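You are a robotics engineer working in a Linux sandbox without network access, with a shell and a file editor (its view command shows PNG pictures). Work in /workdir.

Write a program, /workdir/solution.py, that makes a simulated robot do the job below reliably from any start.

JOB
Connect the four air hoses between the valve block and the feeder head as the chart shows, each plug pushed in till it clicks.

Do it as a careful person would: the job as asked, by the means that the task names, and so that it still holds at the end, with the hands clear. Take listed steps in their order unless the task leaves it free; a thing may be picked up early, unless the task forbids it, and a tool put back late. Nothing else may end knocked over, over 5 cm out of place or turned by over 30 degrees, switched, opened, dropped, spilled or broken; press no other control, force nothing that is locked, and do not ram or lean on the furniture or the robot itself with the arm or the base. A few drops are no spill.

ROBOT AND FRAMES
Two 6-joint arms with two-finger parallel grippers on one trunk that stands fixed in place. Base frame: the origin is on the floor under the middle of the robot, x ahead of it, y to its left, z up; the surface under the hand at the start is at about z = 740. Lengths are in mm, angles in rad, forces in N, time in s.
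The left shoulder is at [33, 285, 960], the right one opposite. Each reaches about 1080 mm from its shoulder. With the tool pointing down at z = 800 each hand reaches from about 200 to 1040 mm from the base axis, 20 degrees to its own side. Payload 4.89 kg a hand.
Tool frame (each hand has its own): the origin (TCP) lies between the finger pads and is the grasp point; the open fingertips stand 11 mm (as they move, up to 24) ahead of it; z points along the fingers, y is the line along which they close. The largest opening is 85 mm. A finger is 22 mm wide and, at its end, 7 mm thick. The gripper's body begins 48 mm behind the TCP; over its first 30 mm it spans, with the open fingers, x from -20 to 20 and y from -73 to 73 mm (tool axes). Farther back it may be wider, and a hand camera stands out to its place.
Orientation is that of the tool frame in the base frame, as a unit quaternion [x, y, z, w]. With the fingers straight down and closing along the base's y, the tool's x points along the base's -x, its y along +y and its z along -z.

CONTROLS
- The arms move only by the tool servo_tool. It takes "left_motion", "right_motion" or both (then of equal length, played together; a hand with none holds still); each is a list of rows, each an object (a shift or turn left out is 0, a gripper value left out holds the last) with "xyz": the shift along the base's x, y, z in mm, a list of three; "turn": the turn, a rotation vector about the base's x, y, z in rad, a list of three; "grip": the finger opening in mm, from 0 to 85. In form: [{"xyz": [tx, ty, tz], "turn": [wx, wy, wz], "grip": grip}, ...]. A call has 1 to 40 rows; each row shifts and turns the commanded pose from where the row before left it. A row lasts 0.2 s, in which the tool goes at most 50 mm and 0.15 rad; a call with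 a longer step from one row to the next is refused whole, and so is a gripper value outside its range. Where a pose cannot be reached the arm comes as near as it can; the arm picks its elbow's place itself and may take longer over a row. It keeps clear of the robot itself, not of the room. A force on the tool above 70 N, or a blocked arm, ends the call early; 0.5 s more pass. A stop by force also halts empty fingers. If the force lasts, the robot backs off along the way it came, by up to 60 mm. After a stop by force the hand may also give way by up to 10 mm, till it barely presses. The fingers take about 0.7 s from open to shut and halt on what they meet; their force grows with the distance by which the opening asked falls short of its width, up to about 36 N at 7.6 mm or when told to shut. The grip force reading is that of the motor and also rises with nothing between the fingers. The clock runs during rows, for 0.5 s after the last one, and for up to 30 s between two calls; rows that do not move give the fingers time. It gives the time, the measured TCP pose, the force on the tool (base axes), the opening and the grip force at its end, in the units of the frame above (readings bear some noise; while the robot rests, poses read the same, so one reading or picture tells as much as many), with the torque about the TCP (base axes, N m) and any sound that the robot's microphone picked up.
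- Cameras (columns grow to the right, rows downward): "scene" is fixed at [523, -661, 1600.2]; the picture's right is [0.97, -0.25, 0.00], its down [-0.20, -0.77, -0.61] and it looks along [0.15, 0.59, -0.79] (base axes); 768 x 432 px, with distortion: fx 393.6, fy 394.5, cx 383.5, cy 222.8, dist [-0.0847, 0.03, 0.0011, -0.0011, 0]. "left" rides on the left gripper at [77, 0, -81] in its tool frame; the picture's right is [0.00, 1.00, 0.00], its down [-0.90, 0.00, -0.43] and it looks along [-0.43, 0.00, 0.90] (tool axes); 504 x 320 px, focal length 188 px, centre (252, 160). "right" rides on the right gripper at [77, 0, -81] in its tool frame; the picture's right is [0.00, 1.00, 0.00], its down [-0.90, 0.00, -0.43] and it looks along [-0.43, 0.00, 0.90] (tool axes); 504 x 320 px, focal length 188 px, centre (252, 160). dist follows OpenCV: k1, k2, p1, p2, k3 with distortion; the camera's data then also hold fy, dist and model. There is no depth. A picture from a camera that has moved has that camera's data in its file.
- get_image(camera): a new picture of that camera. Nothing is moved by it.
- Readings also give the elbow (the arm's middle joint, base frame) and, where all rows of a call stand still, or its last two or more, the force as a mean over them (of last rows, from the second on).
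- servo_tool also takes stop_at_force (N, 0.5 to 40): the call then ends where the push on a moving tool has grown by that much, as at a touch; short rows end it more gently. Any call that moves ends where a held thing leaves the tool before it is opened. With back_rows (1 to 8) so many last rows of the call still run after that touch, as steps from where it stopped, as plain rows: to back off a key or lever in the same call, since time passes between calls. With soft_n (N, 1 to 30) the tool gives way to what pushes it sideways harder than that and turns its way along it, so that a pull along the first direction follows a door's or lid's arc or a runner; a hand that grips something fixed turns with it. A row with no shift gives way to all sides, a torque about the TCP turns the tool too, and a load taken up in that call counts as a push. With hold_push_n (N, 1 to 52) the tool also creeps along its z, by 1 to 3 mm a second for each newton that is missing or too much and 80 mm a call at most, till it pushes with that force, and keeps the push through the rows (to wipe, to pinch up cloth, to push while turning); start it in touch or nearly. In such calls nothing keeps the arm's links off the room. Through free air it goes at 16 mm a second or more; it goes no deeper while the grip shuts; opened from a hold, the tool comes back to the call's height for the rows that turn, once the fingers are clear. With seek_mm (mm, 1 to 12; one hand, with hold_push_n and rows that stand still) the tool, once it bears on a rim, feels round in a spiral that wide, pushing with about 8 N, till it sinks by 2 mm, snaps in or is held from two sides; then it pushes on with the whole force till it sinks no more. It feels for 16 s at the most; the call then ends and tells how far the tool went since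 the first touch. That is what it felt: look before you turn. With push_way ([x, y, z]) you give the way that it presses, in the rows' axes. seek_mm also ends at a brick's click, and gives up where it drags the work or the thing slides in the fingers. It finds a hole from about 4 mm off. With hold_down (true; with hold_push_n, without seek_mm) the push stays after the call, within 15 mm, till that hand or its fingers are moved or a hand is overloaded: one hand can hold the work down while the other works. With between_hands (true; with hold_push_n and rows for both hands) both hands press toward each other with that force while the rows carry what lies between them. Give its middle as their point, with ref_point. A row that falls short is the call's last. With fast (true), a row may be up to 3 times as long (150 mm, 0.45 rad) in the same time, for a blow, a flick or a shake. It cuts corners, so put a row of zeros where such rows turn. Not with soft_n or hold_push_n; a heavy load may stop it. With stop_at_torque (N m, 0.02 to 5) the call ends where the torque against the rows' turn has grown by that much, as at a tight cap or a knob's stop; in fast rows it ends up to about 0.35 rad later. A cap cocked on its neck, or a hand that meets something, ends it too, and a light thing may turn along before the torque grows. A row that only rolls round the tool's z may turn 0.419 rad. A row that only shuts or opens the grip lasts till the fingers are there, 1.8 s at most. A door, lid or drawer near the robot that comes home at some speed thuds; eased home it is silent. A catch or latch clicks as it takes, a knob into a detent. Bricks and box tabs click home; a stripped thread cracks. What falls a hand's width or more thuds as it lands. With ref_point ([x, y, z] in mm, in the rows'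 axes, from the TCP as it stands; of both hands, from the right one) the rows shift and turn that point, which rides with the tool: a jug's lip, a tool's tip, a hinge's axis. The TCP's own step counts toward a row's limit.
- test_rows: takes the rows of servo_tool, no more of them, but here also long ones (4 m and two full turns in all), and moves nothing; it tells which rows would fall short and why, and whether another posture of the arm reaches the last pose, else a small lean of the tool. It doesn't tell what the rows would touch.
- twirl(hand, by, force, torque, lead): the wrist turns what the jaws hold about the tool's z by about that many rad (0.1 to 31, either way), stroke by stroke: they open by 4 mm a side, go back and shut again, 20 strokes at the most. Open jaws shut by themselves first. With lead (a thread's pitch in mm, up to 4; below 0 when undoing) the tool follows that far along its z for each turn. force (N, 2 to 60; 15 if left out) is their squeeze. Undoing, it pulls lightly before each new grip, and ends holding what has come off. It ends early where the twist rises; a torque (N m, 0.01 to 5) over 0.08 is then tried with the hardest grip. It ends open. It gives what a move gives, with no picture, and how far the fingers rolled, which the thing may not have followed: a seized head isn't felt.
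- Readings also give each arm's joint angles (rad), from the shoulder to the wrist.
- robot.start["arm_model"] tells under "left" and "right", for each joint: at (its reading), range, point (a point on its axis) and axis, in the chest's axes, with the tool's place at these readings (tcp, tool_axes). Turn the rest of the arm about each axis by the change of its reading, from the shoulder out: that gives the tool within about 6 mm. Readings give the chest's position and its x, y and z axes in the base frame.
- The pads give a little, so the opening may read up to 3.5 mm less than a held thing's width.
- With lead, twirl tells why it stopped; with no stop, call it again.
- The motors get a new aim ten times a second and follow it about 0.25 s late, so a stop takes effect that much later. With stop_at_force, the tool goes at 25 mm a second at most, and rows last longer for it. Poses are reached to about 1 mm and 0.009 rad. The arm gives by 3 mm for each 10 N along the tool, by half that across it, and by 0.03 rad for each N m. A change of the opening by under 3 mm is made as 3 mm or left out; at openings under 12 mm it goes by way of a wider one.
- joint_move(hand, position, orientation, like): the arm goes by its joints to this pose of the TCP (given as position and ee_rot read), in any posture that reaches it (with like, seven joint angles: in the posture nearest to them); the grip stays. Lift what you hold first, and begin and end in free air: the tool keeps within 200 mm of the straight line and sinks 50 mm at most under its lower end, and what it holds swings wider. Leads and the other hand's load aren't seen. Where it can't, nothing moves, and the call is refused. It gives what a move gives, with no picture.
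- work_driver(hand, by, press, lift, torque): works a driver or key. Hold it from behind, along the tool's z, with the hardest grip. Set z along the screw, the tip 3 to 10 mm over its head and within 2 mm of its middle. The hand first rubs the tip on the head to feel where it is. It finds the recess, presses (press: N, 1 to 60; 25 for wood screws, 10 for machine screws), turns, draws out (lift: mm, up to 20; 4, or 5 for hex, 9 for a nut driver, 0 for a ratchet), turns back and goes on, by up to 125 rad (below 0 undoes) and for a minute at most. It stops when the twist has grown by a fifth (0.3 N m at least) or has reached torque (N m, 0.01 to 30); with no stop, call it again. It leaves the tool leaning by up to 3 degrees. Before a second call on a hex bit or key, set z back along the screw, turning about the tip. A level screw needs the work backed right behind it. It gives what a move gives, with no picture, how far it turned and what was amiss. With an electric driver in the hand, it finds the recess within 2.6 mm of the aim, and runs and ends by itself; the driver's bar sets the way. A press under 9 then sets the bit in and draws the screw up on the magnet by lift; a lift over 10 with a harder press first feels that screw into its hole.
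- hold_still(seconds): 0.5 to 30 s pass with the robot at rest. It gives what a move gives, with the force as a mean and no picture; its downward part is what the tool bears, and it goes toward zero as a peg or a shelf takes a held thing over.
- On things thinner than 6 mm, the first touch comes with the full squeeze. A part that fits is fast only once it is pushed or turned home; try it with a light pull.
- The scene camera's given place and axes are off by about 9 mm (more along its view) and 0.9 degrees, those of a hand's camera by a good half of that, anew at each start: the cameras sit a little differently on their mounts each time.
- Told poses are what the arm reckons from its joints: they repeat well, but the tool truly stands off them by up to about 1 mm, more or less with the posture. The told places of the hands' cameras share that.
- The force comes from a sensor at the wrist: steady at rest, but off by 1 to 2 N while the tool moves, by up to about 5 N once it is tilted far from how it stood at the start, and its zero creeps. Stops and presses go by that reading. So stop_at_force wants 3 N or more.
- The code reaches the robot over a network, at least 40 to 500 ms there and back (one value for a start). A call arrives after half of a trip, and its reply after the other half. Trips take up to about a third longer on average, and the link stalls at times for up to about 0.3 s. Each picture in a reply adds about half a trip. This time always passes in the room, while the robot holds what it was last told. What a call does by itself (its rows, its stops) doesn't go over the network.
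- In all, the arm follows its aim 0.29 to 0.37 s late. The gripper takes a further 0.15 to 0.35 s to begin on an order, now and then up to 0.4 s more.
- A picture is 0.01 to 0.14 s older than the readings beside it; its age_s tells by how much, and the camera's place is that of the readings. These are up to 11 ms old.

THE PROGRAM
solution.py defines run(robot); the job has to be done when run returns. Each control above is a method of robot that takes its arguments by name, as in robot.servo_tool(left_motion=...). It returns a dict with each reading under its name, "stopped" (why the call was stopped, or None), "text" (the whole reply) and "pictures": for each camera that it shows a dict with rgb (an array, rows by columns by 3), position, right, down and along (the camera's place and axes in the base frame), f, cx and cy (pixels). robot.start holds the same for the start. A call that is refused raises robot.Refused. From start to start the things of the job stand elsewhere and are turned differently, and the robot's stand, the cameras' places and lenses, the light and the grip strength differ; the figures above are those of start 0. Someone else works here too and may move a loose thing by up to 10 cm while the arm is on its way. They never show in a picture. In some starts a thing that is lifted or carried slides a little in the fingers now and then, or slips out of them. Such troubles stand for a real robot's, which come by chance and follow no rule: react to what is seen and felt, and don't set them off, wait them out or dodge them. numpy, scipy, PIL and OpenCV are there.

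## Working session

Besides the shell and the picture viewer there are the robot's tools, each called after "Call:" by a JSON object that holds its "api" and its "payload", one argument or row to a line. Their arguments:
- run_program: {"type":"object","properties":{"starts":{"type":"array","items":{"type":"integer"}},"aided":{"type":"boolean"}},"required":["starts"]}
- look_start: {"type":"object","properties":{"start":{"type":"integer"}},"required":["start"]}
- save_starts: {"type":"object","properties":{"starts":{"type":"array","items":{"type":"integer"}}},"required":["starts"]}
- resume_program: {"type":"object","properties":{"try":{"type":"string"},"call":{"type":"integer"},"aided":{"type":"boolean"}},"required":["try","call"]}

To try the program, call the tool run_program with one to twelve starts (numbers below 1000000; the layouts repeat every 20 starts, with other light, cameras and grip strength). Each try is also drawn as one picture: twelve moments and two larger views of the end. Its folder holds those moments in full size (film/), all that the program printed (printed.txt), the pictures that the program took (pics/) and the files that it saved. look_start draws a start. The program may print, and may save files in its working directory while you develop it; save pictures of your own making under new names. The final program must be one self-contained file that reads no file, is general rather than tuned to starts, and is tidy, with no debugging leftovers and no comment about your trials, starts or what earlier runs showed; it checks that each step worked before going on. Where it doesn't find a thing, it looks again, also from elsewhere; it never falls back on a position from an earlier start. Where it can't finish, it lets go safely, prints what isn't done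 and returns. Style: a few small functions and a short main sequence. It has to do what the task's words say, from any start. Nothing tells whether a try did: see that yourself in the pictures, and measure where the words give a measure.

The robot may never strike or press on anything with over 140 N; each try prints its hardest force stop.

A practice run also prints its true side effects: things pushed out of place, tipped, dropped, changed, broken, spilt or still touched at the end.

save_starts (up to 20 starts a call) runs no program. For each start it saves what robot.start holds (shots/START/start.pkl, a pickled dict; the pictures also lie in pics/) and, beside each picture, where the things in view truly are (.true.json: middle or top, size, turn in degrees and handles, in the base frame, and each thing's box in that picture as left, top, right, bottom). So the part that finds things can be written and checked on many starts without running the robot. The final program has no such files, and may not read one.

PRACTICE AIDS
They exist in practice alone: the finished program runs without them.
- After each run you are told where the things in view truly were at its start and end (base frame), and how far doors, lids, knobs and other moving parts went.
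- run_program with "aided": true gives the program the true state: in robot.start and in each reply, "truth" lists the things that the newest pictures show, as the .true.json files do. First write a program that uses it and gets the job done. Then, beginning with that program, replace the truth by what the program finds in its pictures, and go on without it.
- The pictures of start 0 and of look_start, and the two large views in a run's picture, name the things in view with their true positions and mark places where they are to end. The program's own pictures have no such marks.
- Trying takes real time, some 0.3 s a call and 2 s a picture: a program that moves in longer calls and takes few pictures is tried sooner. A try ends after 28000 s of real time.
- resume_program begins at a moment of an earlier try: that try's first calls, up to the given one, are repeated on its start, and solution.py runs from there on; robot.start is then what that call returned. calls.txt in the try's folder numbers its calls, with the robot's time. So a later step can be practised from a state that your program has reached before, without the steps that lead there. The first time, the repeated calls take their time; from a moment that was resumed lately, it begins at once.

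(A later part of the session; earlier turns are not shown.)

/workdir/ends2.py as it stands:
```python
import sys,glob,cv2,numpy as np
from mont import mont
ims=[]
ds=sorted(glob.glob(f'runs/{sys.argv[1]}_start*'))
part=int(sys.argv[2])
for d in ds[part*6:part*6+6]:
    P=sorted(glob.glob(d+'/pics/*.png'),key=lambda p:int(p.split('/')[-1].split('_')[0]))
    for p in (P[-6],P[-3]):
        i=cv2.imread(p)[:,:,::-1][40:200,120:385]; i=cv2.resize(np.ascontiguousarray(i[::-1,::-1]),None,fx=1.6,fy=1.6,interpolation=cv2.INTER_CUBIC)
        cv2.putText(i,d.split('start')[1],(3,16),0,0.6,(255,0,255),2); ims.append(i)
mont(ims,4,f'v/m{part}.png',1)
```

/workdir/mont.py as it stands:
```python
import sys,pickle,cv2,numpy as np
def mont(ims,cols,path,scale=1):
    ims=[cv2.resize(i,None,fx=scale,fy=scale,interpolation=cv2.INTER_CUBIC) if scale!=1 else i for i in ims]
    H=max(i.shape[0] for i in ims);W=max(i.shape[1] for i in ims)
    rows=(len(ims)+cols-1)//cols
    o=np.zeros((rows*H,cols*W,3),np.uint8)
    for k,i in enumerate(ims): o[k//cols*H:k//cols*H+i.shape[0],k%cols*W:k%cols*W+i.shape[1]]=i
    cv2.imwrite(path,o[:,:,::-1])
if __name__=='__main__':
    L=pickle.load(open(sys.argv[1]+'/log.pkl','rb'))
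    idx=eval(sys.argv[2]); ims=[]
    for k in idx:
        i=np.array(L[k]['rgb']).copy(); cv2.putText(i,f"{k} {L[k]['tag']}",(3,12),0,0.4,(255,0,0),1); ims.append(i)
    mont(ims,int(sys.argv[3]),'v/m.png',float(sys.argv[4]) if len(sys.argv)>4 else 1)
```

View /workdir/v/m0.png

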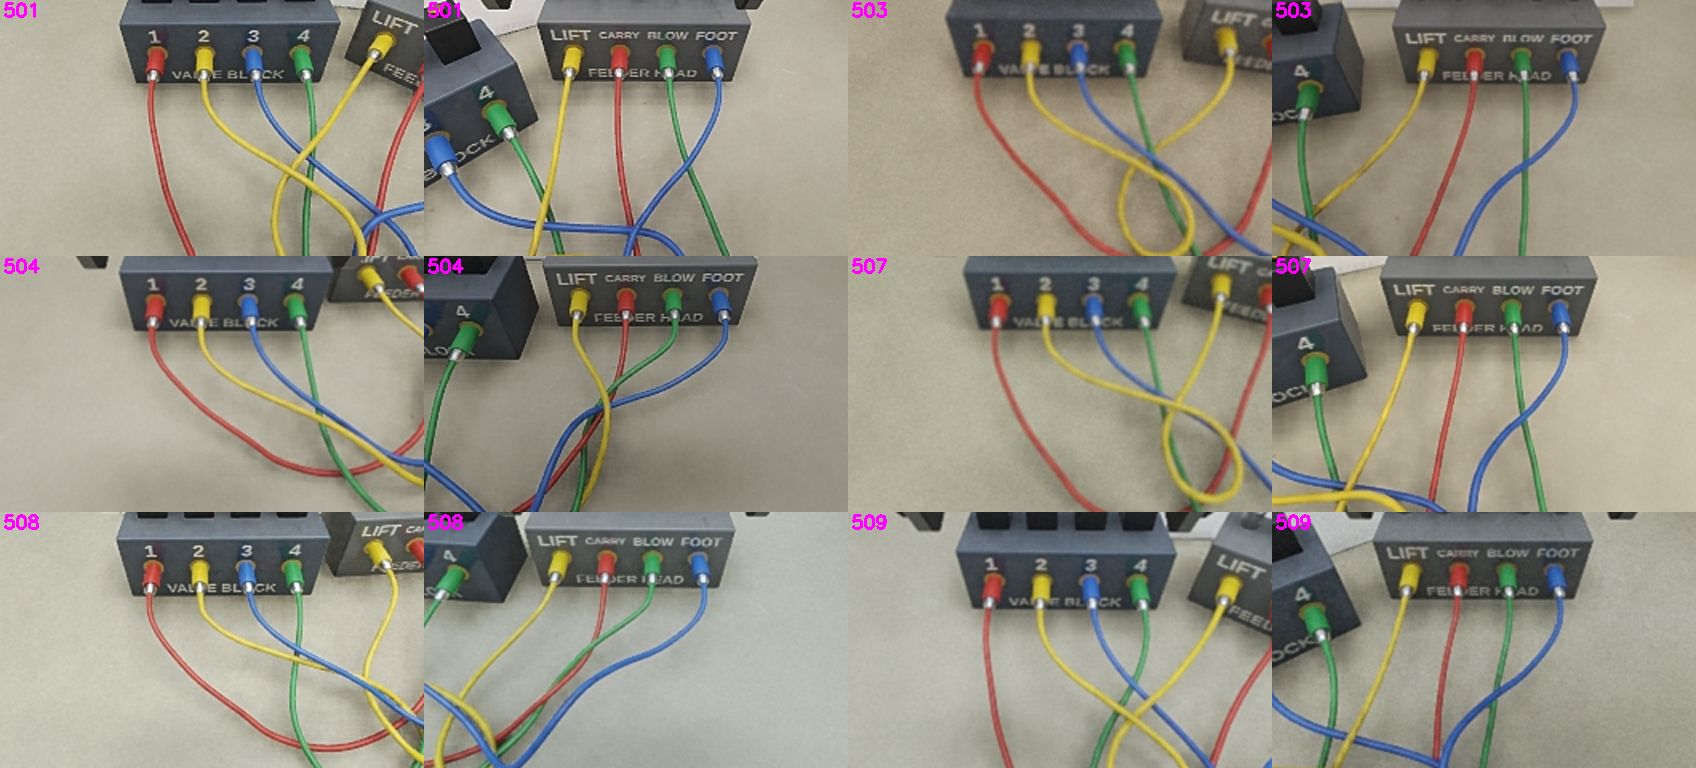

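View /workdir/v/m1.png

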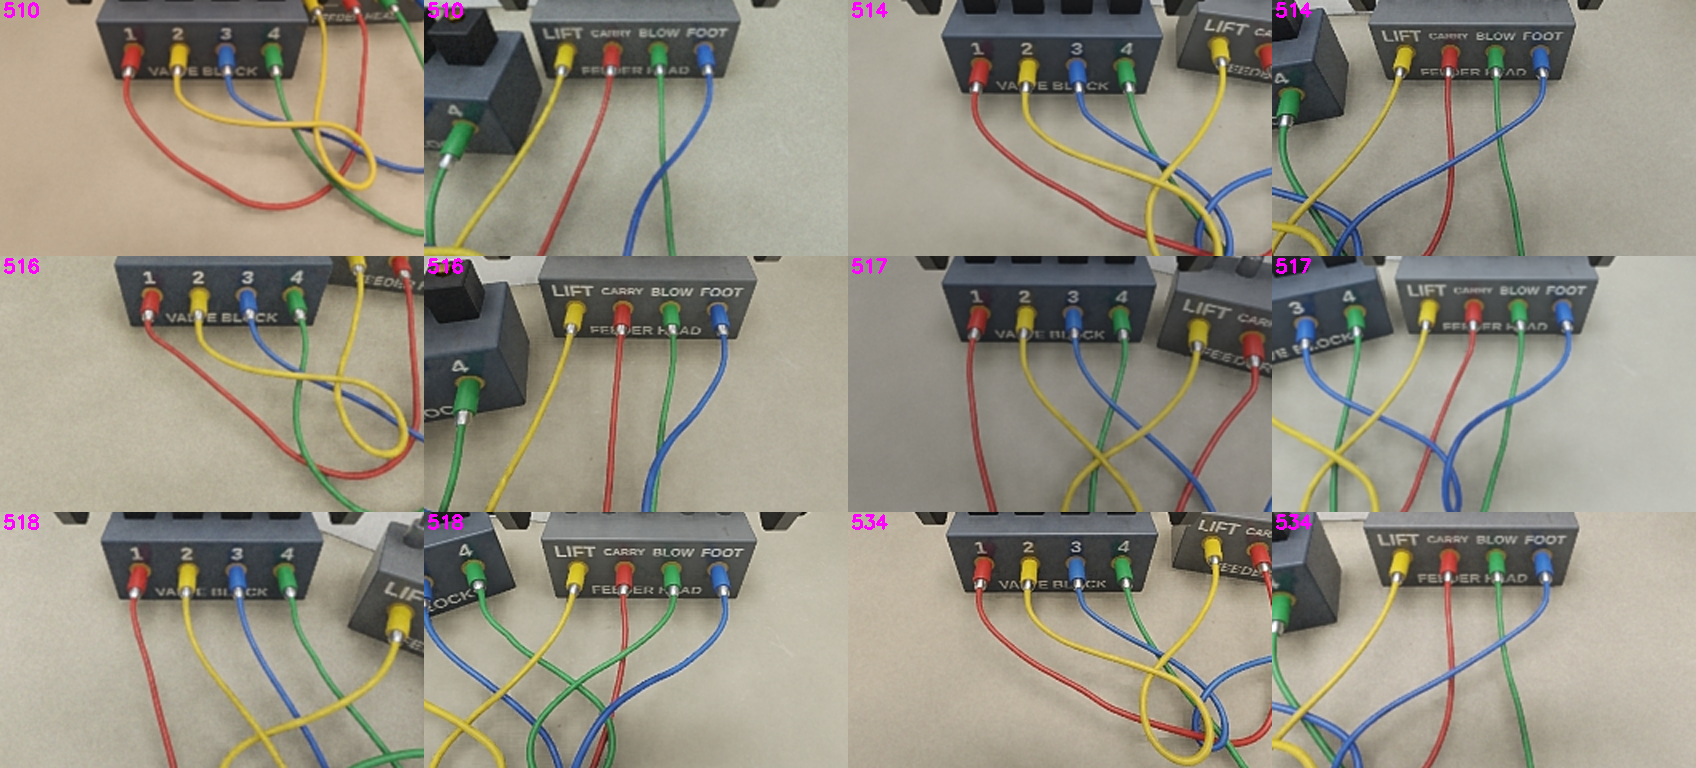

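Call:
{"api": "run_program", "payload": {
  "starts": [600,602,605,606,611,612,613,615,619,614,607,603]
}}

```text
start 600: the program ran to its end; ended at 851 s after 484 calls; force stops 0; side effects: none; picture: runs/029_start600/film.png
truly, at the start (base frame, mm): red hose middle [652.0, 181.0, 746.0]; red plug middle [689.0, 46.0, 747.0], turned 169.0 degrees; red plug middle [590.0, 64.0, 747.0], turned 169.0 degrees; yellow hose middle [580.0, -433.0, 743.0]; yellow plug middle [678.0, -335.0, 747.0], turned -67.0 degrees; yellow plug middle [718.0, -427.0, 747.0], turned -66.0 degrees; blue hose middle [609.0, 238.0, 743.0]; blue plug middle [689.0, 350.0, 747.0], turned -57.0 degrees; blue plug middle [744.0, 266.0, 747.0], turned -57.0 degrees; green hose middle [549.0, -201.0, 743.0]; green plug middle [540.0, -63.0, 747.0], turned -17.0 degrees; green plug middle [635.0, -93.0, 747.0], turned -17.0 degrees; valve block middle [773.0, 95.0, 801.0], turned -80.0 degrees; feeder head middle [749.0, -157.0, 805.0], turned -117.0 degrees
truly, at the end (base frame, mm): red hose middle [600.0, 23.0, 764.0]; red plug middle [711.0, 154.0, 788.0], turned -80.0 degrees; red plug middle [713.0, -113.0, 788.0], turned -117.0 degrees; yellow hose middle [624.0, 22.0, 773.0]; yellow plug middle [733.0, -72.0, 788.0], turned -117.0 degrees; yellow plug middle [719.0, 109.0, 788.0], turned -81.0 degrees; blue hose middle [611.0, -48.0, 781.0]; blue plug middle [672.0, -195.0, 788.0], turned -118.0 degrees; blue plug middle [728.0, 64.0, 788.0], turned -80.0 degrees; green hose middle [594.0, -46.0, 763.0]; green plug middle [734.0, 18.0, 788.0], turned -80.0 degrees; green plug middle [693.0, -155.0, 788.0], turned -116.0 degrees
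All four hoses are connected.

start 602: the program ran to its end; ended at 920 s after 474 calls; force stops 0; side effects: none; picture: runs/029_start602/film.png
truly, at the start (base frame, mm): red hose middle [465.0, 86.0, 743.0]; red plug middle [523.0, -39.0, 747.0], turned -177.0 degrees; red plug middle [423.0, -45.0, 747.0], turned -177.0 degrees; yellow hose middle [458.0, -446.0, 743.0]; yellow plug middle [578.0, -379.0, 747.0], turned -82.0 degrees; yellow plug middle [592.0, -478.0, 747.0], turned -82.0 degrees; blue hose middle [658.0, 272.0, 743.0]; blue plug middle [796.0, 268.0, 747.0], turned -113.0 degrees; blue plug middle [757.0, 176.0, 747.0], turned -113.0 degrees; green hose middle [528.0, -283.0, 743.0]; green plug middle [438.0, -178.0, 747.0], turned 20.0 degrees; green plug middle [532.0, -145.0, 747.0], turned 20.0 degrees; valve block middle [631.0, 25.0, 801.0], turned -80.0 degrees; feeder head middle [655.0, -197.0, 805.0], turned -90.0 degrees
truly, at the end (base frame, mm): red hose middle [477.0, -69.0, 764.0]; red plug middle [569.0, 83.0, 788.0], turned -78.0 degrees; red plug middle [604.0, -174.0, 788.0], turned -91.0 degrees; yellow hose middle [486.0, -60.0, 772.0]; yellow plug middle [603.0, -128.0, 788.0], turned -91.0 degrees; yellow plug middle [577.0, 38.0, 788.0], turned -80.0 degrees; blue hose middle [494.0, -141.0, 782.0]; blue plug middle [603.0, -265.0, 788.0], turned -92.0 degrees; blue plug middle [585.0, -7.0, 788.0], turned -79.0 degrees; green hose middle [480.0, -114.0, 766.0]; green plug middle [594.0, -52.0, 788.0], turned -80.0 degrees; green plug middle [603.0, -220.0, 788.0], turned -91.0 degrees
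All four hoses are connected.

start 605: the program ran to its end; ended at 929 s after 491 calls; force stops 0; side effects: none; picture: runs/029_start605/film.png
truly, at the start (base frame, mm): red hose middle [551.0, 297.0, 743.0]; red plug middle [630.0, 184.0, 747.0], turned -166.0 degrees; red plug middle [533.0, 161.0, 747.0], turned -166.0 degrees; yellow hose middle [689.0, -330.0, 743.0]; yellow plug middle [765.0, -215.0, 747.0], turned -55.0 degrees; yellow plug middle [823.0, -296.0, 747.0], turned -54.0 degrees; blue hose middle [750.0, 427.0, 743.0]; blue plug middle [869.0, 496.0, 747.0], turned -81.0 degrees; blue plug middle [885.0, 398.0, 747.0], turned -81.0 degrees; green hose middle [569.0, -135.0, 743.0]; green plug middle [526.0, -4.0, 747.0], turned -3.0 degrees; green plug middle [626.0, -9.0, 747.0], turned -3.0 degrees; valve block middle [785.0, 262.0, 801.0], turned -70.0 degrees; feeder head middle [770.0, 21.0, 805.0], turned -85.0 degrees
truly, at the end (base frame, mm): red hose middle [605.0, 161.0, 764.0]; red plug middle [713.0, 308.0, 788.0], turned -69.0 degrees; red plug middle [718.0, 41.0, 788.0], turned -88.0 degrees; yellow hose middle [623.0, 169.0, 767.0]; yellow plug middle [717.0, 87.0, 788.0], turned -87.0 degrees; yellow plug middle [728.0, 265.0, 787.0], turned -69.0 degrees; blue hose middle [641.0, 86.0, 774.0]; blue plug middle [725.0, -50.0, 788.0], turned -88.0 degrees; blue plug middle [745.0, 222.0, 788.0], turned -68.0 degrees; green hose middle [623.0, 70.0, 765.0]; green plug middle [761.0, 179.0, 788.0], turned -69.0 degrees; green plug middle [722.0, -5.0, 788.0], turned -87.0 degrees
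All four hoses are connected.

start 606: the program ran to its end; ended at 1547 s after 842 calls; force stops 0; side effects: none; picture: runs/029_start606/film.png
truly, at the start (base frame, mm): red hose middle [685.0, 304.0, 744.0]; red plug middle [692.0, 164.0, 747.0], turned 163.0 degrees; red plug middle [602.0, 198.0, 748.0], turned 163.0 degrees; yellow hose middle [795.0, -289.0, 743.0]; yellow plug middle [908.0, -210.0, 747.0], turned -76.0 degrees; yellow plug middle [931.0, -307.0, 747.0], turned -76.0 degrees; blue hose middle [642.0, 336.0, 744.0]; blue plug middle [739.0, 435.0, 747.0], turned -65.0 degrees; blue plug middle [780.0, 344.0, 748.0], turned -66.0 degrees; green hose middle [592.0, -175.0, 743.0]; green plug middle [594.0, -37.0, 747.0], turned -22.0 degrees; green plug middle [687.0, -75.0, 747.0], turned -22.0 degrees; valve block middle [833.0, 195.0, 801.0], turned -78.0 degrees; feeder head middle [843.0, -40.0, 805.0], turned -122.0 degrees
truly, at the end (base frame, mm): red hose middle [679.0, 113.0, 766.0]; red plug middle [768.0, 251.0, 788.0], turned -77.0 degrees; red plug middle [813.0, 6.0, 788.0], turned -122.0 degrees; yellow hose middle [712.0, 117.0, 769.0]; yellow plug middle [837.0, 45.0, 788.0], turned -122.0 degrees; yellow plug middle [780.0, 206.0, 788.0], turned -76.0 degrees; blue hose middle [668.0, 83.0, 767.0]; blue plug middle [789.0, 161.0, 788.0], turned -77.0 degrees; blue plug middle [763.0, -71.0, 788.0], turned -123.0 degrees; green hose middle [679.0, 79.0, 765.0]; green plug middle [801.0, 117.0, 788.0], turned -77.0 degrees; green plug middle [788.0, -33.0, 788.0], turned -122.0 degrees
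red hose: the fingers missed the plug
red hose: the fingers missed the plug
red hose: the fingers missed the plug
red hose: the fingers missed the plug
blue hose: the plug has come out of its port
red hose: stopped in row 5 (left hand): the force on the tool changed by as much as was asked; the commanded pose now lies on the row's line, as far along as the tool got
All four hoses are connected.

start 611: the program ran to its end; ended at 1102 s after 521 calls; force stops 0; side effects: none; picture: runs/029_start611/film.png
truly, at the start (base frame, mm): red hose middle [588.0, 260.0, 745.0]; red plug middle [640.0, 132.0, 747.0], turned 179.0 degrees; red plug middle [540.0, 130.0, 748.0], turned 177.0 degrees; yellow hose middle [725.0, -200.0, 786.0]; yellow plug middle [842.0, -199.0, 747.0], turned -113.0 degrees; yellow plug middle [801.0, -292.0, 748.0], turned -117.0 degrees; blue hose middle [574.0, 266.0, 745.0]; blue plug middle [657.0, 377.0, 748.0], turned -56.0 degrees; blue plug middle [711.0, 286.0, 748.0], turned -61.0 degrees; green hose middle [560.0, -268.0, 743.0]; green plug middle [507.0, -140.0, 747.0], turned 1.0 degrees; green plug middle [607.0, -138.0, 747.0], turned 1.0 degrees; feeder head middle [715.0, -76.0, 805.0], turned -94.0 degrees
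truly, at the end (base frame, mm): red hose middle [574.0, 97.0, 762.0]; red plug middle [698.0, 224.0, 788.0], turned -96.0 degrees; red plug middle [665.0, -50.0, 788.0], turned -95.0 degrees; yellow hose middle [590.0, 108.0, 792.0]; yellow plug middle [668.0, -4.0, 788.0], turned -94.0 degrees; yellow plug middle [693.0, 178.0, 788.0], turned -97.0 degrees; blue hose middle [594.0, 1.0, 779.0]; blue plug middle [686.0, 132.0, 788.0], turned -95.0 degrees; blue plug middle [660.0, -142.0, 788.0], turned -95.0 degrees; green hose middle [552.0, 7.0, 762.0]; green plug middle [682.0, 87.0, 788.0], turned -96.0 degrees; green plug middle [663.0, -96.0, 788.0], turned -94.0 degrees
All four hoses are connected.

start 612: the program ran to its end; ended at 738 s after 429 calls; force stops 0; side effects: none; picture: runs/029_start612/film.png
truly, at the start (base frame, mm): red hose middle [576.0, 166.0, 743.0]; red plug middle [614.0, 33.0, 747.0], turned 175.0 degrees; red plug middle [514.0, 42.0, 747.0], turned 175.0 degrees; yellow hose middle [617.0, -429.0, 743.0]; yellow plug middle [699.0, -318.0, 747.0], turned -58.0 degrees; yellow plug middle [752.0, -402.0, 747.0], turned -58.0 degrees; blue hose middle [679.0, 342.0, 743.0]; blue plug middle [796.0, 415.0, 747.0], turned -79.0 degrees; blue plug middle [814.0, 317.0, 747.0], turned -79.0 degrees; green hose middle [556.0, -306.0, 743.0]; green plug middle [510.0, -176.0, 747.0], turned -2.0 degrees; green plug middle [610.0, -179.0, 747.0], turned -2.0 degrees; valve block middle [745.0, 78.0, 801.0], turned -94.0 degrees
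truly, at the end (base frame, mm): red hose middle [604.0, 8.0, 763.0]; red plug middle [700.0, 150.0, 788.0], turned -93.0 degrees; red plug middle [722.0, -125.0, 788.0], turned -86.0 degrees; yellow hose middle [601.0, -1.0, 786.0]; yellow plug middle [718.0, -79.0, 788.0], turned -86.0 degrees; yellow plug middle [695.0, 105.0, 788.0], turned -93.0 degrees; blue hose middle [610.0, -84.0, 780.0]; blue plug middle [728.0, -217.0, 788.0], turned -87.0 degrees; blue plug middle [693.0, 58.0, 788.0], turned -93.0 degrees; green hose middle [587.0, -87.0, 763.0]; green plug middle [690.0, 13.0, 788.0], turned -93.0 degrees; green plug middle [724.0, -171.0, 788.0], turned -86.0 degrees
All four hoses are connected.

start 613: the program ran to its end; ended at 953 s after 482 calls; force stops 0; side effects: none; picture: runs/029_start613/film.png
truly, at the start (base frame, mm): red hose middle [674.0, 221.0, 743.0]; red plug middle [688.0, 92.0, 747.0], turned 163.0 degrees; red plug middle [592.0, 121.0, 747.0], turned 163.0 degrees; yellow hose middle [636.0, -315.0, 743.0]; yellow plug middle [761.0, -258.0, 747.0], turned -87.0 degrees; yellow plug middle [767.0, -358.0, 747.0], turned -87.0 degrees; blue hose middle [601.0, 335.0, 743.0]; blue plug middle [728.0, 389.0, 747.0], turned -88.0 degrees; blue plug middle [731.0, 289.0, 747.0], turned -88.0 degrees; green hose middle [529.0, -96.0, 743.0]; green plug middle [534.0, 42.0, 747.0], turned -23.0 degrees; green plug middle [626.0, 3.0, 747.0], turned -23.0 degrees
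truly, at the end (base frame, mm): red hose middle [675.0, 75.0, 760.0]; red plug middle [779.0, 204.0, 788.0], turned -100.0 degrees; red plug middle [775.0, -70.0, 788.0], turned -102.0 degrees; yellow hose middle [671.0, 66.0, 784.0]; yellow plug middle [783.0, -25.0, 788.0], turned -101.0 degrees; yellow plug middle [770.0, 159.0, 788.0], turned -102.0 degrees; blue hose middle [661.0, -13.0, 777.0]; blue plug middle [758.0, -161.0, 788.0], turned -102.0 degrees; blue plug middle [762.0, 113.0, 788.0], turned -100.0 degrees; green hose middle [640.0, -12.0, 762.0]; green plug middle [753.0, 69.0, 788.0], turned -100.0 degrees; green plug middle [767.0, -116.0, 788.0], turned -101.0 degrees
All four hoses are connected.

start 615: the program ran to its end; ended at 896 s after 453 calls; force stops 0; side effects: none; picture: runs/029_start615/film.png
truly, at the start (base frame, mm): red hose middle [471.0, 216.0, 743.0]; red plug middle [568.0, 118.0, 747.0], turned -156.0 degrees; red plug middle [477.0, 78.0, 747.0], turned -156.0 degrees; yellow hose middle [553.0, -339.0, 743.0]; yellow plug middle [670.0, -265.0, 747.0], turned -79.0 degrees; yellow plug middle [689.0, -363.0, 747.0], turned -79.0 degrees; blue hose middle [675.0, 412.0, 743.0]; blue plug middle [809.0, 381.0, 747.0], turned -124.0 degrees; blue plug middle [753.0, 298.0, 747.0], turned -124.0 degrees; green hose middle [552.0, -232.0, 746.0]; green plug middle [490.0, -137.0, 747.0], turned 24.0 degrees; green plug middle [581.0, -96.0, 747.0], turned 24.0 degrees; valve block middle [754.0, 149.0, 801.0], turned -102.0 degrees; feeder head middle [712.0, -78.0, 805.0], turned -92.0 degrees; hose chart middle [940.0, 116.0, 873.0], turned -87.0 degrees
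truly, at the end (base frame, mm): red hose middle [586.0, 103.0, 763.0]; red plug middle [718.0, 226.0, 788.0], turned -101.0 degrees; red plug middle [662.0, -53.0, 788.0], turned -94.0 degrees; yellow hose middle [589.0, 105.0, 770.0]; yellow plug middle [663.0, -7.0, 788.0], turned -93.0 degrees; yellow plug middle [708.0, 182.0, 787.0], turned -101.0 degrees; blue hose middle [580.0, 11.0, 778.0]; blue plug middle [658.0, -145.0, 788.0], turned -94.0 degrees; blue plug middle [698.0, 137.0, 788.0], turned -100.0 degrees; green hose middle [570.0, 34.0, 763.0]; green plug middle [690.0, 91.0, 788.0], turned -101.0 degrees; green plug middle [661.0, -99.0, 788.0], turned -93.0 degrees
All four hoses are connected.

start 619: the program ran to its end; ended at 891 s after 489 calls; force stops 0; side effects: none; picture: runs/029_start619/film.png
truly, at the start (base frame, mm): red hose middle [607.0, 250.0, 743.0]; red plug middle [631.0, 114.0, 747.0], turned 169.0 degrees; red plug middle [532.0, 134.0, 747.0], turned 169.0 degrees; yellow hose middle [523.0, -162.0, 745.0]; yellow plug middle [657.0, -202.0, 747.0], turned -128.0 degrees; yellow plug middle [592.0, -280.0, 748.0], turned -128.0 degrees; blue hose middle [684.0, 349.0, 745.0]; blue plug middle [816.0, 388.0, 747.0], turned -93.0 degrees; blue plug middle [808.0, 298.0, 747.0], turned -93.0 degrees; green hose middle [504.0, -149.0, 746.0]; green plug middle [545.0, -25.0, 748.0], turned -39.0 degrees; green plug middle [604.0, -59.0, 748.0], turned -27.0 degrees; feeder head middle [770.0, -98.0, 805.0], turned -100.0 degrees; valve block middle [773.0, 135.0, 801.0], turned -91.0 degrees
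truly, at the end (base frame, mm): red hose middle [615.0, 76.0, 762.0]; red plug middle [726.0, 205.0, 788.0], turned -91.0 degrees; red plug middle [724.0, -67.0, 788.0], turned -101.0 degrees; yellow hose middle [620.0, 32.0, 770.0]; yellow plug middle [730.0, -22.0, 788.0], turned -99.0 degrees; yellow plug middle [723.0, 159.0, 788.0], turned -91.0 degrees; blue hose middle [609.0, -7.0, 782.0]; blue plug middle [708.0, -158.0, 788.0], turned -100.0 degrees; blue plug middle [722.0, 113.0, 788.0], turned -92.0 degrees; green hose middle [600.0, 4.0, 763.0]; green plug middle [720.0, 68.0, 788.0], turned -92.0 degrees; green plug middle [715.0, -112.0, 788.0], turned -101.0 degrees
All four hoses are connected.

start 614: the program ran to its end; ended at 844 s after 488 calls; force stops 0; side effects: none; picture: runs/029_start614/film.png
truly, at the start (base frame, mm): red hose middle [556.0, 186.0, 746.0]; red plug middle [634.0, 67.0, 747.0], turned -163.0 degrees; red plug middle [543.0, 56.0, 747.0], turned -164.0 degrees; yellow hose middle [720.0, -403.0, 743.0]; yellow plug middle [801.0, -291.0, 747.0], turned -57.0 degrees; yellow plug middle [855.0, -375.0, 747.0], turned -57.0 degrees; blue hose middle [560.0, 324.0, 745.0]; blue plug middle [685.0, 396.0, 747.0], turned -82.0 degrees; blue plug middle [687.0, 299.0, 748.0], turned -75.0 degrees; green hose middle [511.0, -228.0, 743.0]; green plug middle [530.0, -92.0, 747.0], turned -29.0 degrees; green plug middle [617.0, -141.0, 747.0], turned -29.0 degrees; valve block middle [719.0, 97.0, 801.0], turned -88.0 degrees; feeder head middle [746.0, -151.0, 805.0], turned -101.0 degrees
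truly, at the end (base frame, mm): red hose middle [574.0, 20.0, 764.0]; red plug middle [665.0, 164.0, 788.0], turned -87.0 degrees; red plug middle [700.0, -118.0, 788.0], turned -102.0 degrees; yellow hose middle [587.0, 16.0, 776.0]; yellow plug middle [710.0, -73.0, 788.0], turned -102.0 degrees; yellow plug middle [667.0, 118.0, 788.0], turned -87.0 degrees; blue hose middle [581.0, -59.0, 777.0]; blue plug middle [682.0, -208.0, 788.0], turned -103.0 degrees; blue plug middle [669.0, 72.0, 788.0], turned -86.0 degrees; green hose middle [561.0, -80.0, 763.0]; green plug middle [670.0, 26.0, 788.0], turned -87.0 degrees; green plug middle [691.0, -163.0, 788.0], turned -101.0 degrees
All four hoses are connected.

start 607: the program ran to its end; ended at 1206 s after 611 calls; force stops 0; side effects: none; picture: runs/029_start607/film.png
truly, at the start (base frame, mm): red hose middle [594.0, 232.0, 743.0]; red plug middle [561.0, 98.0, 747.0], turned 145.0 degrees; red plug middle [479.0, 156.0, 747.0], turned 145.0 degrees; yellow hose middle [511.0, -304.0, 746.0]; yellow plug middle [643.0, -279.0, 747.0], turned -105.0 degrees; yellow plug middle [626.0, -394.0, 747.0], turned -109.0 degrees; blue hose middle [569.0, 374.0, 743.0]; blue plug middle [700.0, 417.0, 747.0], turned -93.0 degrees; blue plug middle [694.0, 317.0, 747.0], turned -93.0 degrees; green hose middle [469.0, -258.0, 743.0]; green plug middle [446.0, -125.0, 747.0], turned -11.0 degrees; green plug middle [553.0, -142.0, 747.0], turned -18.0 degrees; feeder head middle [688.0, -88.0, 805.0], turned -118.0 degrees; hose chart middle [927.0, -91.0, 873.0], turned -96.0 degrees; valve block middle [701.0, 155.0, 801.0], turned -98.0 degrees
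truly, at the end (base frame, mm): red hose middle [550.0, 113.0, 762.0]; red plug middle [661.0, 231.0, 788.0], turned -98.0 degrees; red plug middle [654.0, -44.0, 788.0], turned -118.0 degrees; yellow hose middle [565.0, 92.0, 780.0]; yellow plug middle [675.0, -3.0, 788.0], turned -118.0 degrees; yellow plug middle [655.0, 185.0, 788.0], turned -97.0 degrees; blue hose middle [538.0, 26.0, 781.0]; blue plug middle [611.0, -125.0, 788.0], turned -119.0 degrees; blue plug middle [648.0, 139.0, 788.0], turned -97.0 degrees; green hose middle [518.0, 29.0, 763.0]; green plug middle [642.0, 94.0, 788.0], turned -98.0 degrees; green plug middle [633.0, -85.0, 788.0], turned -118.0 degrees
yellow hose: stopped in row 3 (left hand): the held thing left the tool; the commanded pose is now the measured one
All four hoses are connected.

start 603: the program ran to its end; ended at 1387 s after 786 calls; force stops 1, the hardest at 70 N; side effects: none; picture: runs/029_start603/film.png
truly, at the start (base frame, mm): red hose middle [581.0, 170.0, 746.0]; red plug middle [585.0, 28.0, 747.0], turned 156.0 degrees; red plug middle [493.0, 69.0, 747.0], turned 156.0 degrees; yellow hose middle [600.0, -339.0, 745.0]; yellow plug middle [692.0, -223.0, 748.0], turned -56.0 degrees; yellow plug middle [731.0, -330.0, 747.0], turned -60.0 degrees; blue hose middle [653.0, 263.0, 743.0]; blue plug middle [734.0, 375.0, 747.0], turned -57.0 degrees; blue plug middle [788.0, 291.0, 747.0], turned -57.0 degrees; green hose middle [574.0, -312.0, 745.0]; green plug middle [506.0, -191.0, 747.0], turned 8.0 degrees; green plug middle [606.0, -179.0, 747.0], turned 8.0 degrees; valve block middle [703.0, 97.0, 801.0], turned -72.0 degrees; feeder head middle [782.0, -142.0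, 805.0], turned -86.0 degrees
truly, at the end (base frame, mm): red hose middle [580.0, -20.0, 762.0]; red plug middle [634.0, 147.0, 788.0], turned -71.0 degrees; red plug middle [731.0, -122.0, 788.0], turned -87.0 degrees; yellow hose middle [601.0, -28.0, 770.0]; yellow plug middle [647.0, 103.0, 788.0], turned -70.0 degrees; yellow plug middle [728.0, -76.0, 788.0], turned -88.0 degrees; blue hose middle [598.0, -96.0, 781.0]; blue plug middle [736.0, -215.0, 788.0], turned -86.0 degrees; blue plug middle [661.0, 60.0, 788.0], turned -71.0 degrees; green hose middle [588.0, -67.0, 765.0]; green plug middle [675.0, 16.0, 788.0], turned -73.0 degrees; green plug middle [733.0, -168.0, 788.0], turned -88.0 degrees
green hose: the plug has not clicked
yellow hose: the fingers missed the plug
All four hoses are connected.
```

```bash
cd /workdir; python3 ends2.py 029 0; python3 ends2.py 029 1; grep -v "servo_tool$\|get_image$" runs/029_start603/calls.txt | head -40; grep -v "servo_tool$\|get_image$" runs/029_start606/calls.txt | head
```

```text
(no output)
```

View /workdir/v/m0.png

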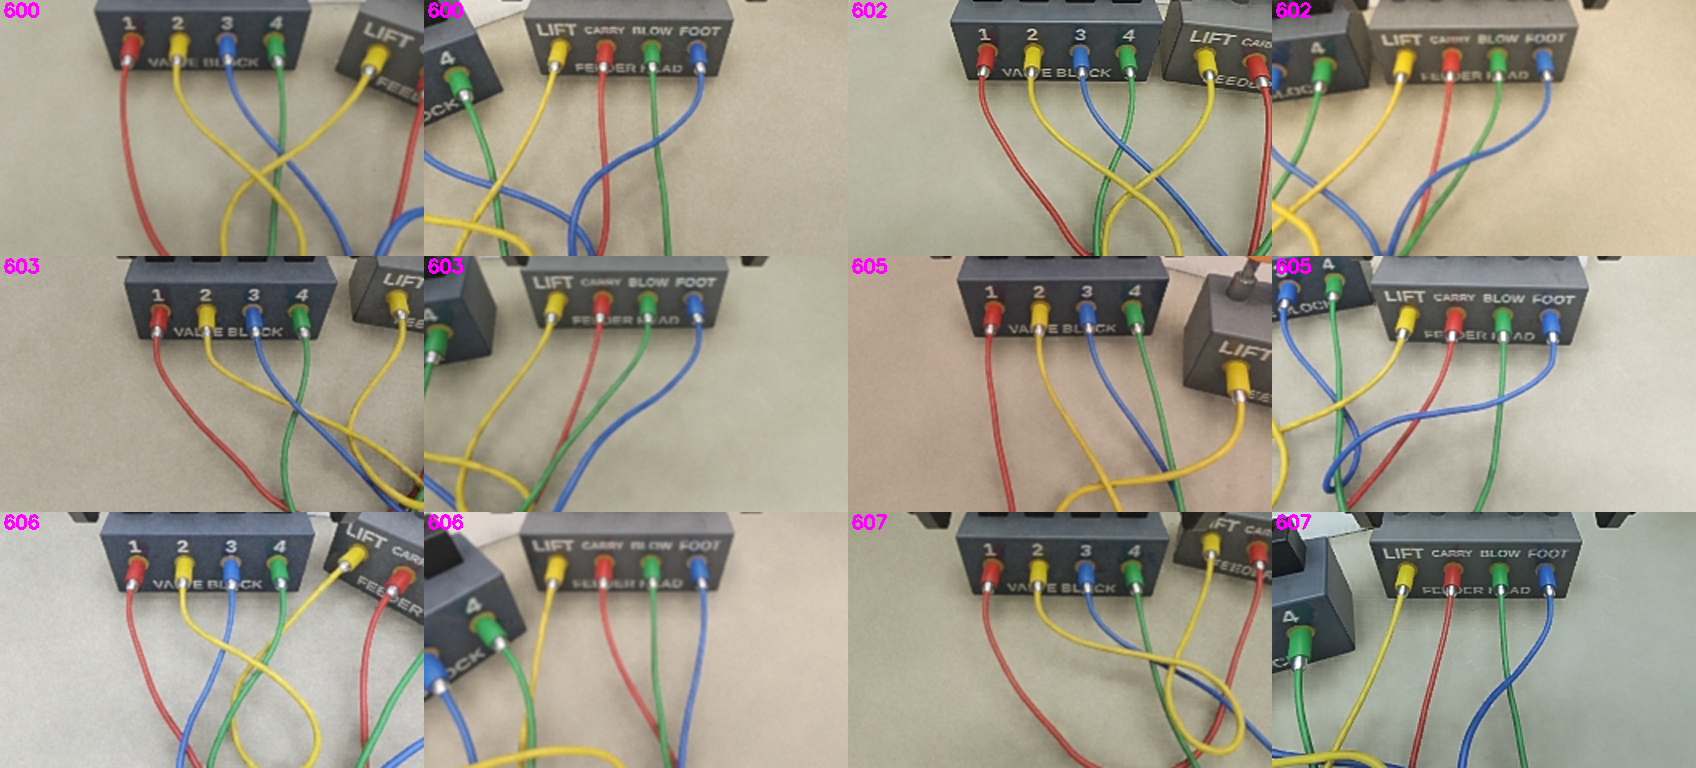

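View /workdir/v/m1.png

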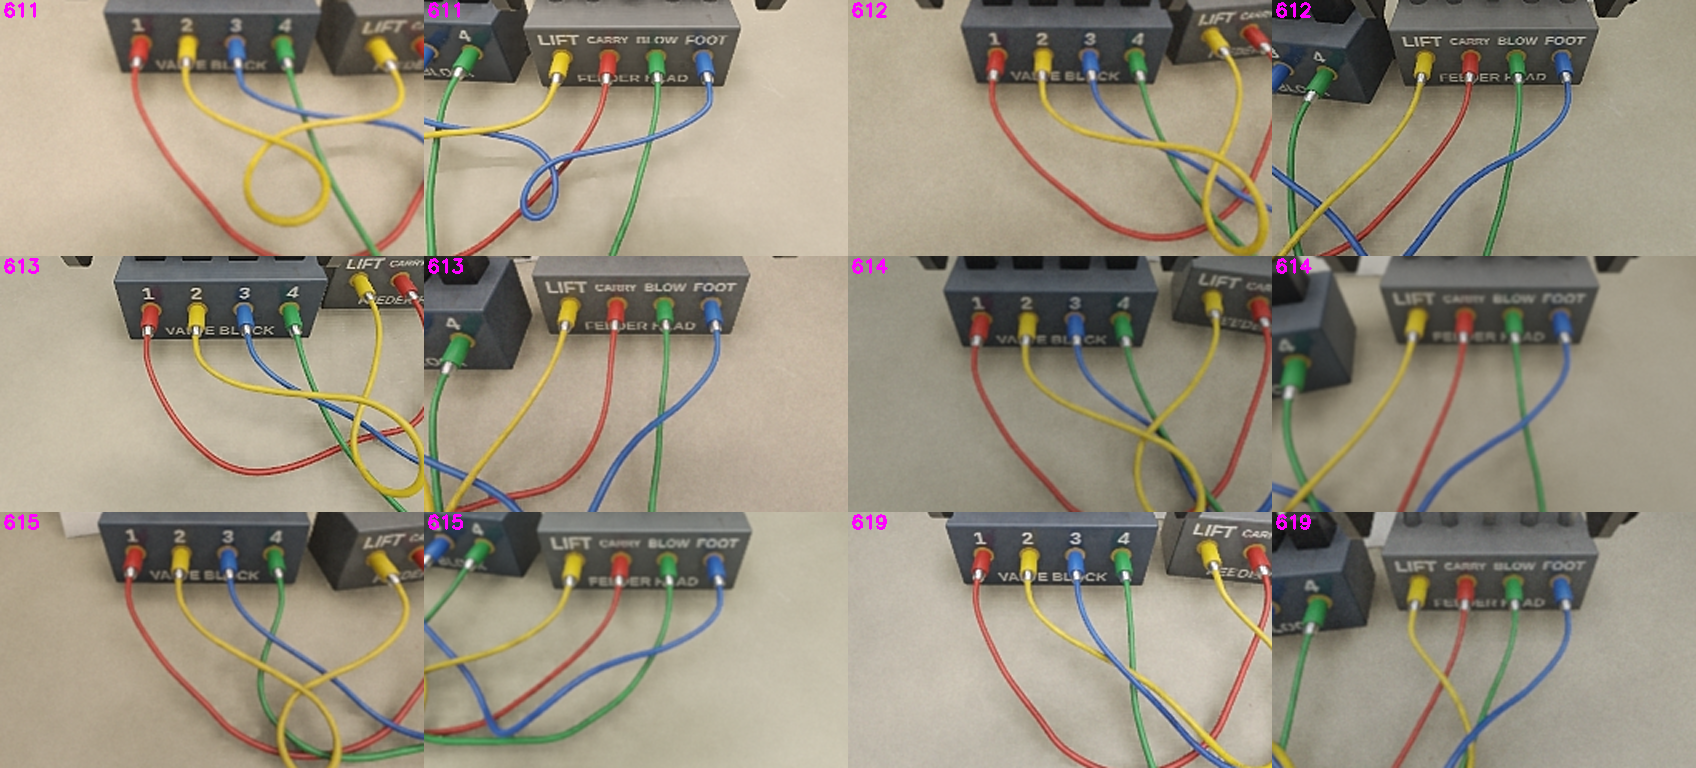

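```bash
cd /workdir && sed -n '/^class Arm/,/^class Cell/p' solution.py; cat mkres.py; cat build.sh
```

```text
class Arm:
    def __init__(self, robot, name):
        self.robot, self.name, self.side, self.reading = robot, name, SIDE[name], robot.start
        self.shoulder = np.add(robot.start["chest position"], robot.start["arm_model"][name]["point"][0])
        self.mount, self.cast = np.zeros(7), np.ones(3)
        self.corner = None  # beyond this x and y stand the machines beside the bench
        self.clicks = 0
        self.chance = np.random.default_rng(0)
        self.held = None  # the pose of a plug in the tool's frame
        self.colour, self.full = None, 0.0  # that plug's colour, and the opening with it in the fingers

    @property
    def pose(self):
        return Pose(np.array(self.reading[self.name + "_position"]),
                    Rotation.from_quat(self.reading[self.name + "_ee_rot"]).as_matrix())

    @property
    def force(self):
        return np.array(self.reading.get(self.name + "_mean force", self.reading[self.name + "_contact_force"]))

    width = property(lambda self: self.reading[self.name + "_width"])
    holding = property(lambda self: self.held is not None and self.width > 0.6 * self.full)

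    def look(self):
        return View(self, self.robot.get_image(camera=self.name)["pictures"][self.name])

    def forearm(self, pose):
        """The shoulder's turn for a pose of the tool, and the forearm's end as seen from the shoulder."""
        wrist = pose.at([0, 0, -242]) - self.shoulder
        turn = bearing(wrist) + self.side * np.arcsin(min(134 / length(wrist[:2]), 1))
        link = np.cross(pose.frame[:, 2], left_of(turn))
        return turn, wrist + 134 * self.side * left_of(turn) - 100 * link / length(link)

    def stretch(self, pose):
        return length(self.forearm(pose)[1])

    def angles(self, pose):
        """The tool's yaw, roll and lean, with the yaw counted the way that the wrist can turn."""
        yaw, roll, pitch = Rotation.from_matrix(pose.frame * [-1, 1, -1]).as_euler("ZXY")
        turn = self.forearm(pose)[0]
        return np.array([turn + wrap(yaw - turn), roll, -pitch])

    def reaches(self, pose):
        turn, end = self.forearm(pose)
        links = np.linspace(self.shoulder, self.shoulder + end, 20)[:, :2]
        strikes = self.corner is not None and np.any(np.all((links - self.corner) * [1, self.side] > -70, axis=1))
        return length(end) < 795 and abs(self.angles(pose)[0] - turn) < 2.85 and not strikes

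    def within_reach(self, pose):
        """The pose, drawn towards the middle of the robot's front as far as is needed."""
        way = np.array([480, 150 * self.side, pose.point[2]]) - pose.point
        poses = [Pose(pose.point + share * way, pose.frame) for share in np.linspace(0, 1, 30)]
        return next((pose for pose in poses if self.reaches(pose)), poses[-1])

    def servo(self, rows, **options):
        try:
            self.reading = self.robot.servo_tool(**{self.name + "_motion": rows}, **options)
        except self.robot.Refused as refusal:
            raise Setback(f"a move was refused: {refusal}")
        self.clicks += "snap" in str(self.reading.get("heard", ""))
        return self.reading["stopped"]

    def shift(self, vector, rows=1, **options):
        return self.servo([{"xyz": (np.asarray(vector) / rows).tolist()}] * rows, **options)

    def grip(self, opening):
        self.servo([{"grip": opening}])

    def way(self, goal, steps):
        """Poses from the present one straight to a goal, in so many steps."""
        points = np.linspace(self.pose.point, goal.point, steps + 1)
        angles = np.linspace(self.angles(self.pose), self.angles(goal), steps + 1)
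        return [Pose(point, tool_axes(*three)) for point, three in zip(points, angles)]

    def move(self, goal, step=40, grip=None, guard=None):
        """Go straight to a pose of the tool. A guard is the force at which the way counts as barred."""
        for _ in range(2):
            start, turn = self.pose.point, abs(self.angles(goal) - self.angles(self.pose)).sum()
            poses = self.way(goal, int(min(max(length(goal.point - start) / step, turn / 0.13), 39)) + 1)
            rows = [{"xyz": (after.point - before.point).tolist(),
                     "turn": Rotation.from_matrix(after.frame @ before.frame.T).as_rotvec().tolist()}
                    for before, after in zip(poses, poses[1:])]
            rows[0].update({} if grip is None else {"grip": grip})
            stopped = self.servo(rows, **({"stop_at_force": guard} if guard else {}))
            if stopped:
                back = start - self.pose.point
                self.shift(back * min(1, 20 / (length(back) + 1)), rows=2)
                raise Setback(stopped)
            if length(goal.point - self.pose.point) < 2.5:
                return
        if length(goal.point - self.pose.point) > 6:
            raise Setback(f"the {self.name} hand fell short of its goal")

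    def rise(self, height=BENCH + 200, guard=None):
        """Draw back along the fingers, then go up to where nothing stands in the way."""
        if self.pose.point[2] < min(height, BENCH + 130) - 10:
            self.move(self.within_reach(self.pose.shifted(0, 0, -70)), step=20, guard=guard)
        if self.pose.point[2] < height - 10:
            self.move(self.within_reach(self.pose.raised(height - self.pose.point[2])), guard=guard)

    def fly(self, goal, grip=None):
        """Go to a pose over the top of everything on the bench, and round the machines beside it."""
        self.rise()
        *way, over = self.way(goal.raised(max(BENCH + 200 - goal.point[2], 0)), 5)
        for pose in way[1:]:
            if not self.reaches(pose):
                self.move(self.within_reach(pose))
        self.move(over, grip=grip)
        if goal.point[2] < BENCH + 195:
            self.move(goal)

    def park(self):
        home = Pose(np.array([370, 460 * self.side, BENCH + 320]), tool_axes(0))
        if length(self.pose.point - home.point) > 30:
            self.fly(home)

    def carry(self, plug, step=20, guard=6):
        """Move the held plug to a pose."""
        self.move(plug * self.held.inverse(), step, guard=guard)
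        if not self.holding:
            raise Setback("the plug slipped out")


# ---------------------------------------------------------------- getting to know the bench

class Cell:
# mkres.py run colours...  -> solution.py that resumes with the saved calibration
import sys,re,pickle,base64,glob,numpy as np
run=sys.argv[1]; C=pickle.load(open(f'runs/{run}/cal.pkl','rb'))
T=open(f'runs/{run}/trace.txt').read(); corners=[float(x) for x in re.search(r'\[\[([-\d.]+), ([-\d.]+)\] \[([-\d.]+), ([-\d.]+)\]\]',T).groups()]
st=pickle.load(open('shots/0/start.pkl','rb'))
data=dict(cal={k:[x.tolist() for x in v] for k,v in C['cal'].items()},blocks=[(p.tolist(),np.round(f).astype(int).tolist()) for p,f in C['blocks']],corners=corners,model=st['arm_model'],chest=list(st['chest position']))
s=''.join(open(f).read() for f in sorted(glob.glob('src/[a-z]_*.py')))
s+=f'''
_D=_pk.loads(__import__('base64').b64decode({base64.b64encode(pickle.dumps(data,2))!r}))
def _run(robot):
    robot.start=dict(robot.start); robot.start.setdefault('arm_model',_D['model']); robot.start.setdefault('chest position',_D['chest'])
    if 'left_position' not in robot.start: robot.start.update(robot.hold_still(seconds=0.5))
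    cell=Cell(robot); cell.blocks=[Block(p) for p,f in _D['blocks']]
    for b,(p,f) in zip(cell.blocks,_D['blocks']): b.face=np.float32(f)
    for a,k in zip(cell.arms,np.reshape(_D['corners'],(2,2))): a.corner=k; a.mount,a.cast=map(np.array,_D['cal'][a.name])
    _ST['cal']={{x.name:(x.mount.copy(),x.cast.copy()) for x in cell.arms}}; _ST['blocks']=[(b.place.copy(),b.face) for b in cell.blocks]; _say('survey '+_f([x.corner for x in cell.arms]))
    cell.front=_D['corners'][0]-165; cell.middle=np.mean(_D['corners'][1::2])
    cell.ports=[Port(name, colour, block, names.index(name)) for colour, pair in CHART.items() for name, block, names in zip(pair, cell.blocks, PORT_NAMES)]
    for b in cell.blocks: inspect(cell,b)
    for p in cell.ports: p.clicked=p.plugged
    for colour in {sys.argv[2:]!r}: connect(cell,colour)
    print(str([p.name for p in cell.ports if p.clicked]))
'''
open('solution.py','w').write(s)
#!/bin/sh
cd /workdir
if [ "$1" = final ]; then cat src/[a-y]_*.py > solution.py; else cat src/[a-z]_*.py > solution.py; fi
python3 -c "import solution" && wc -l solution.py
```

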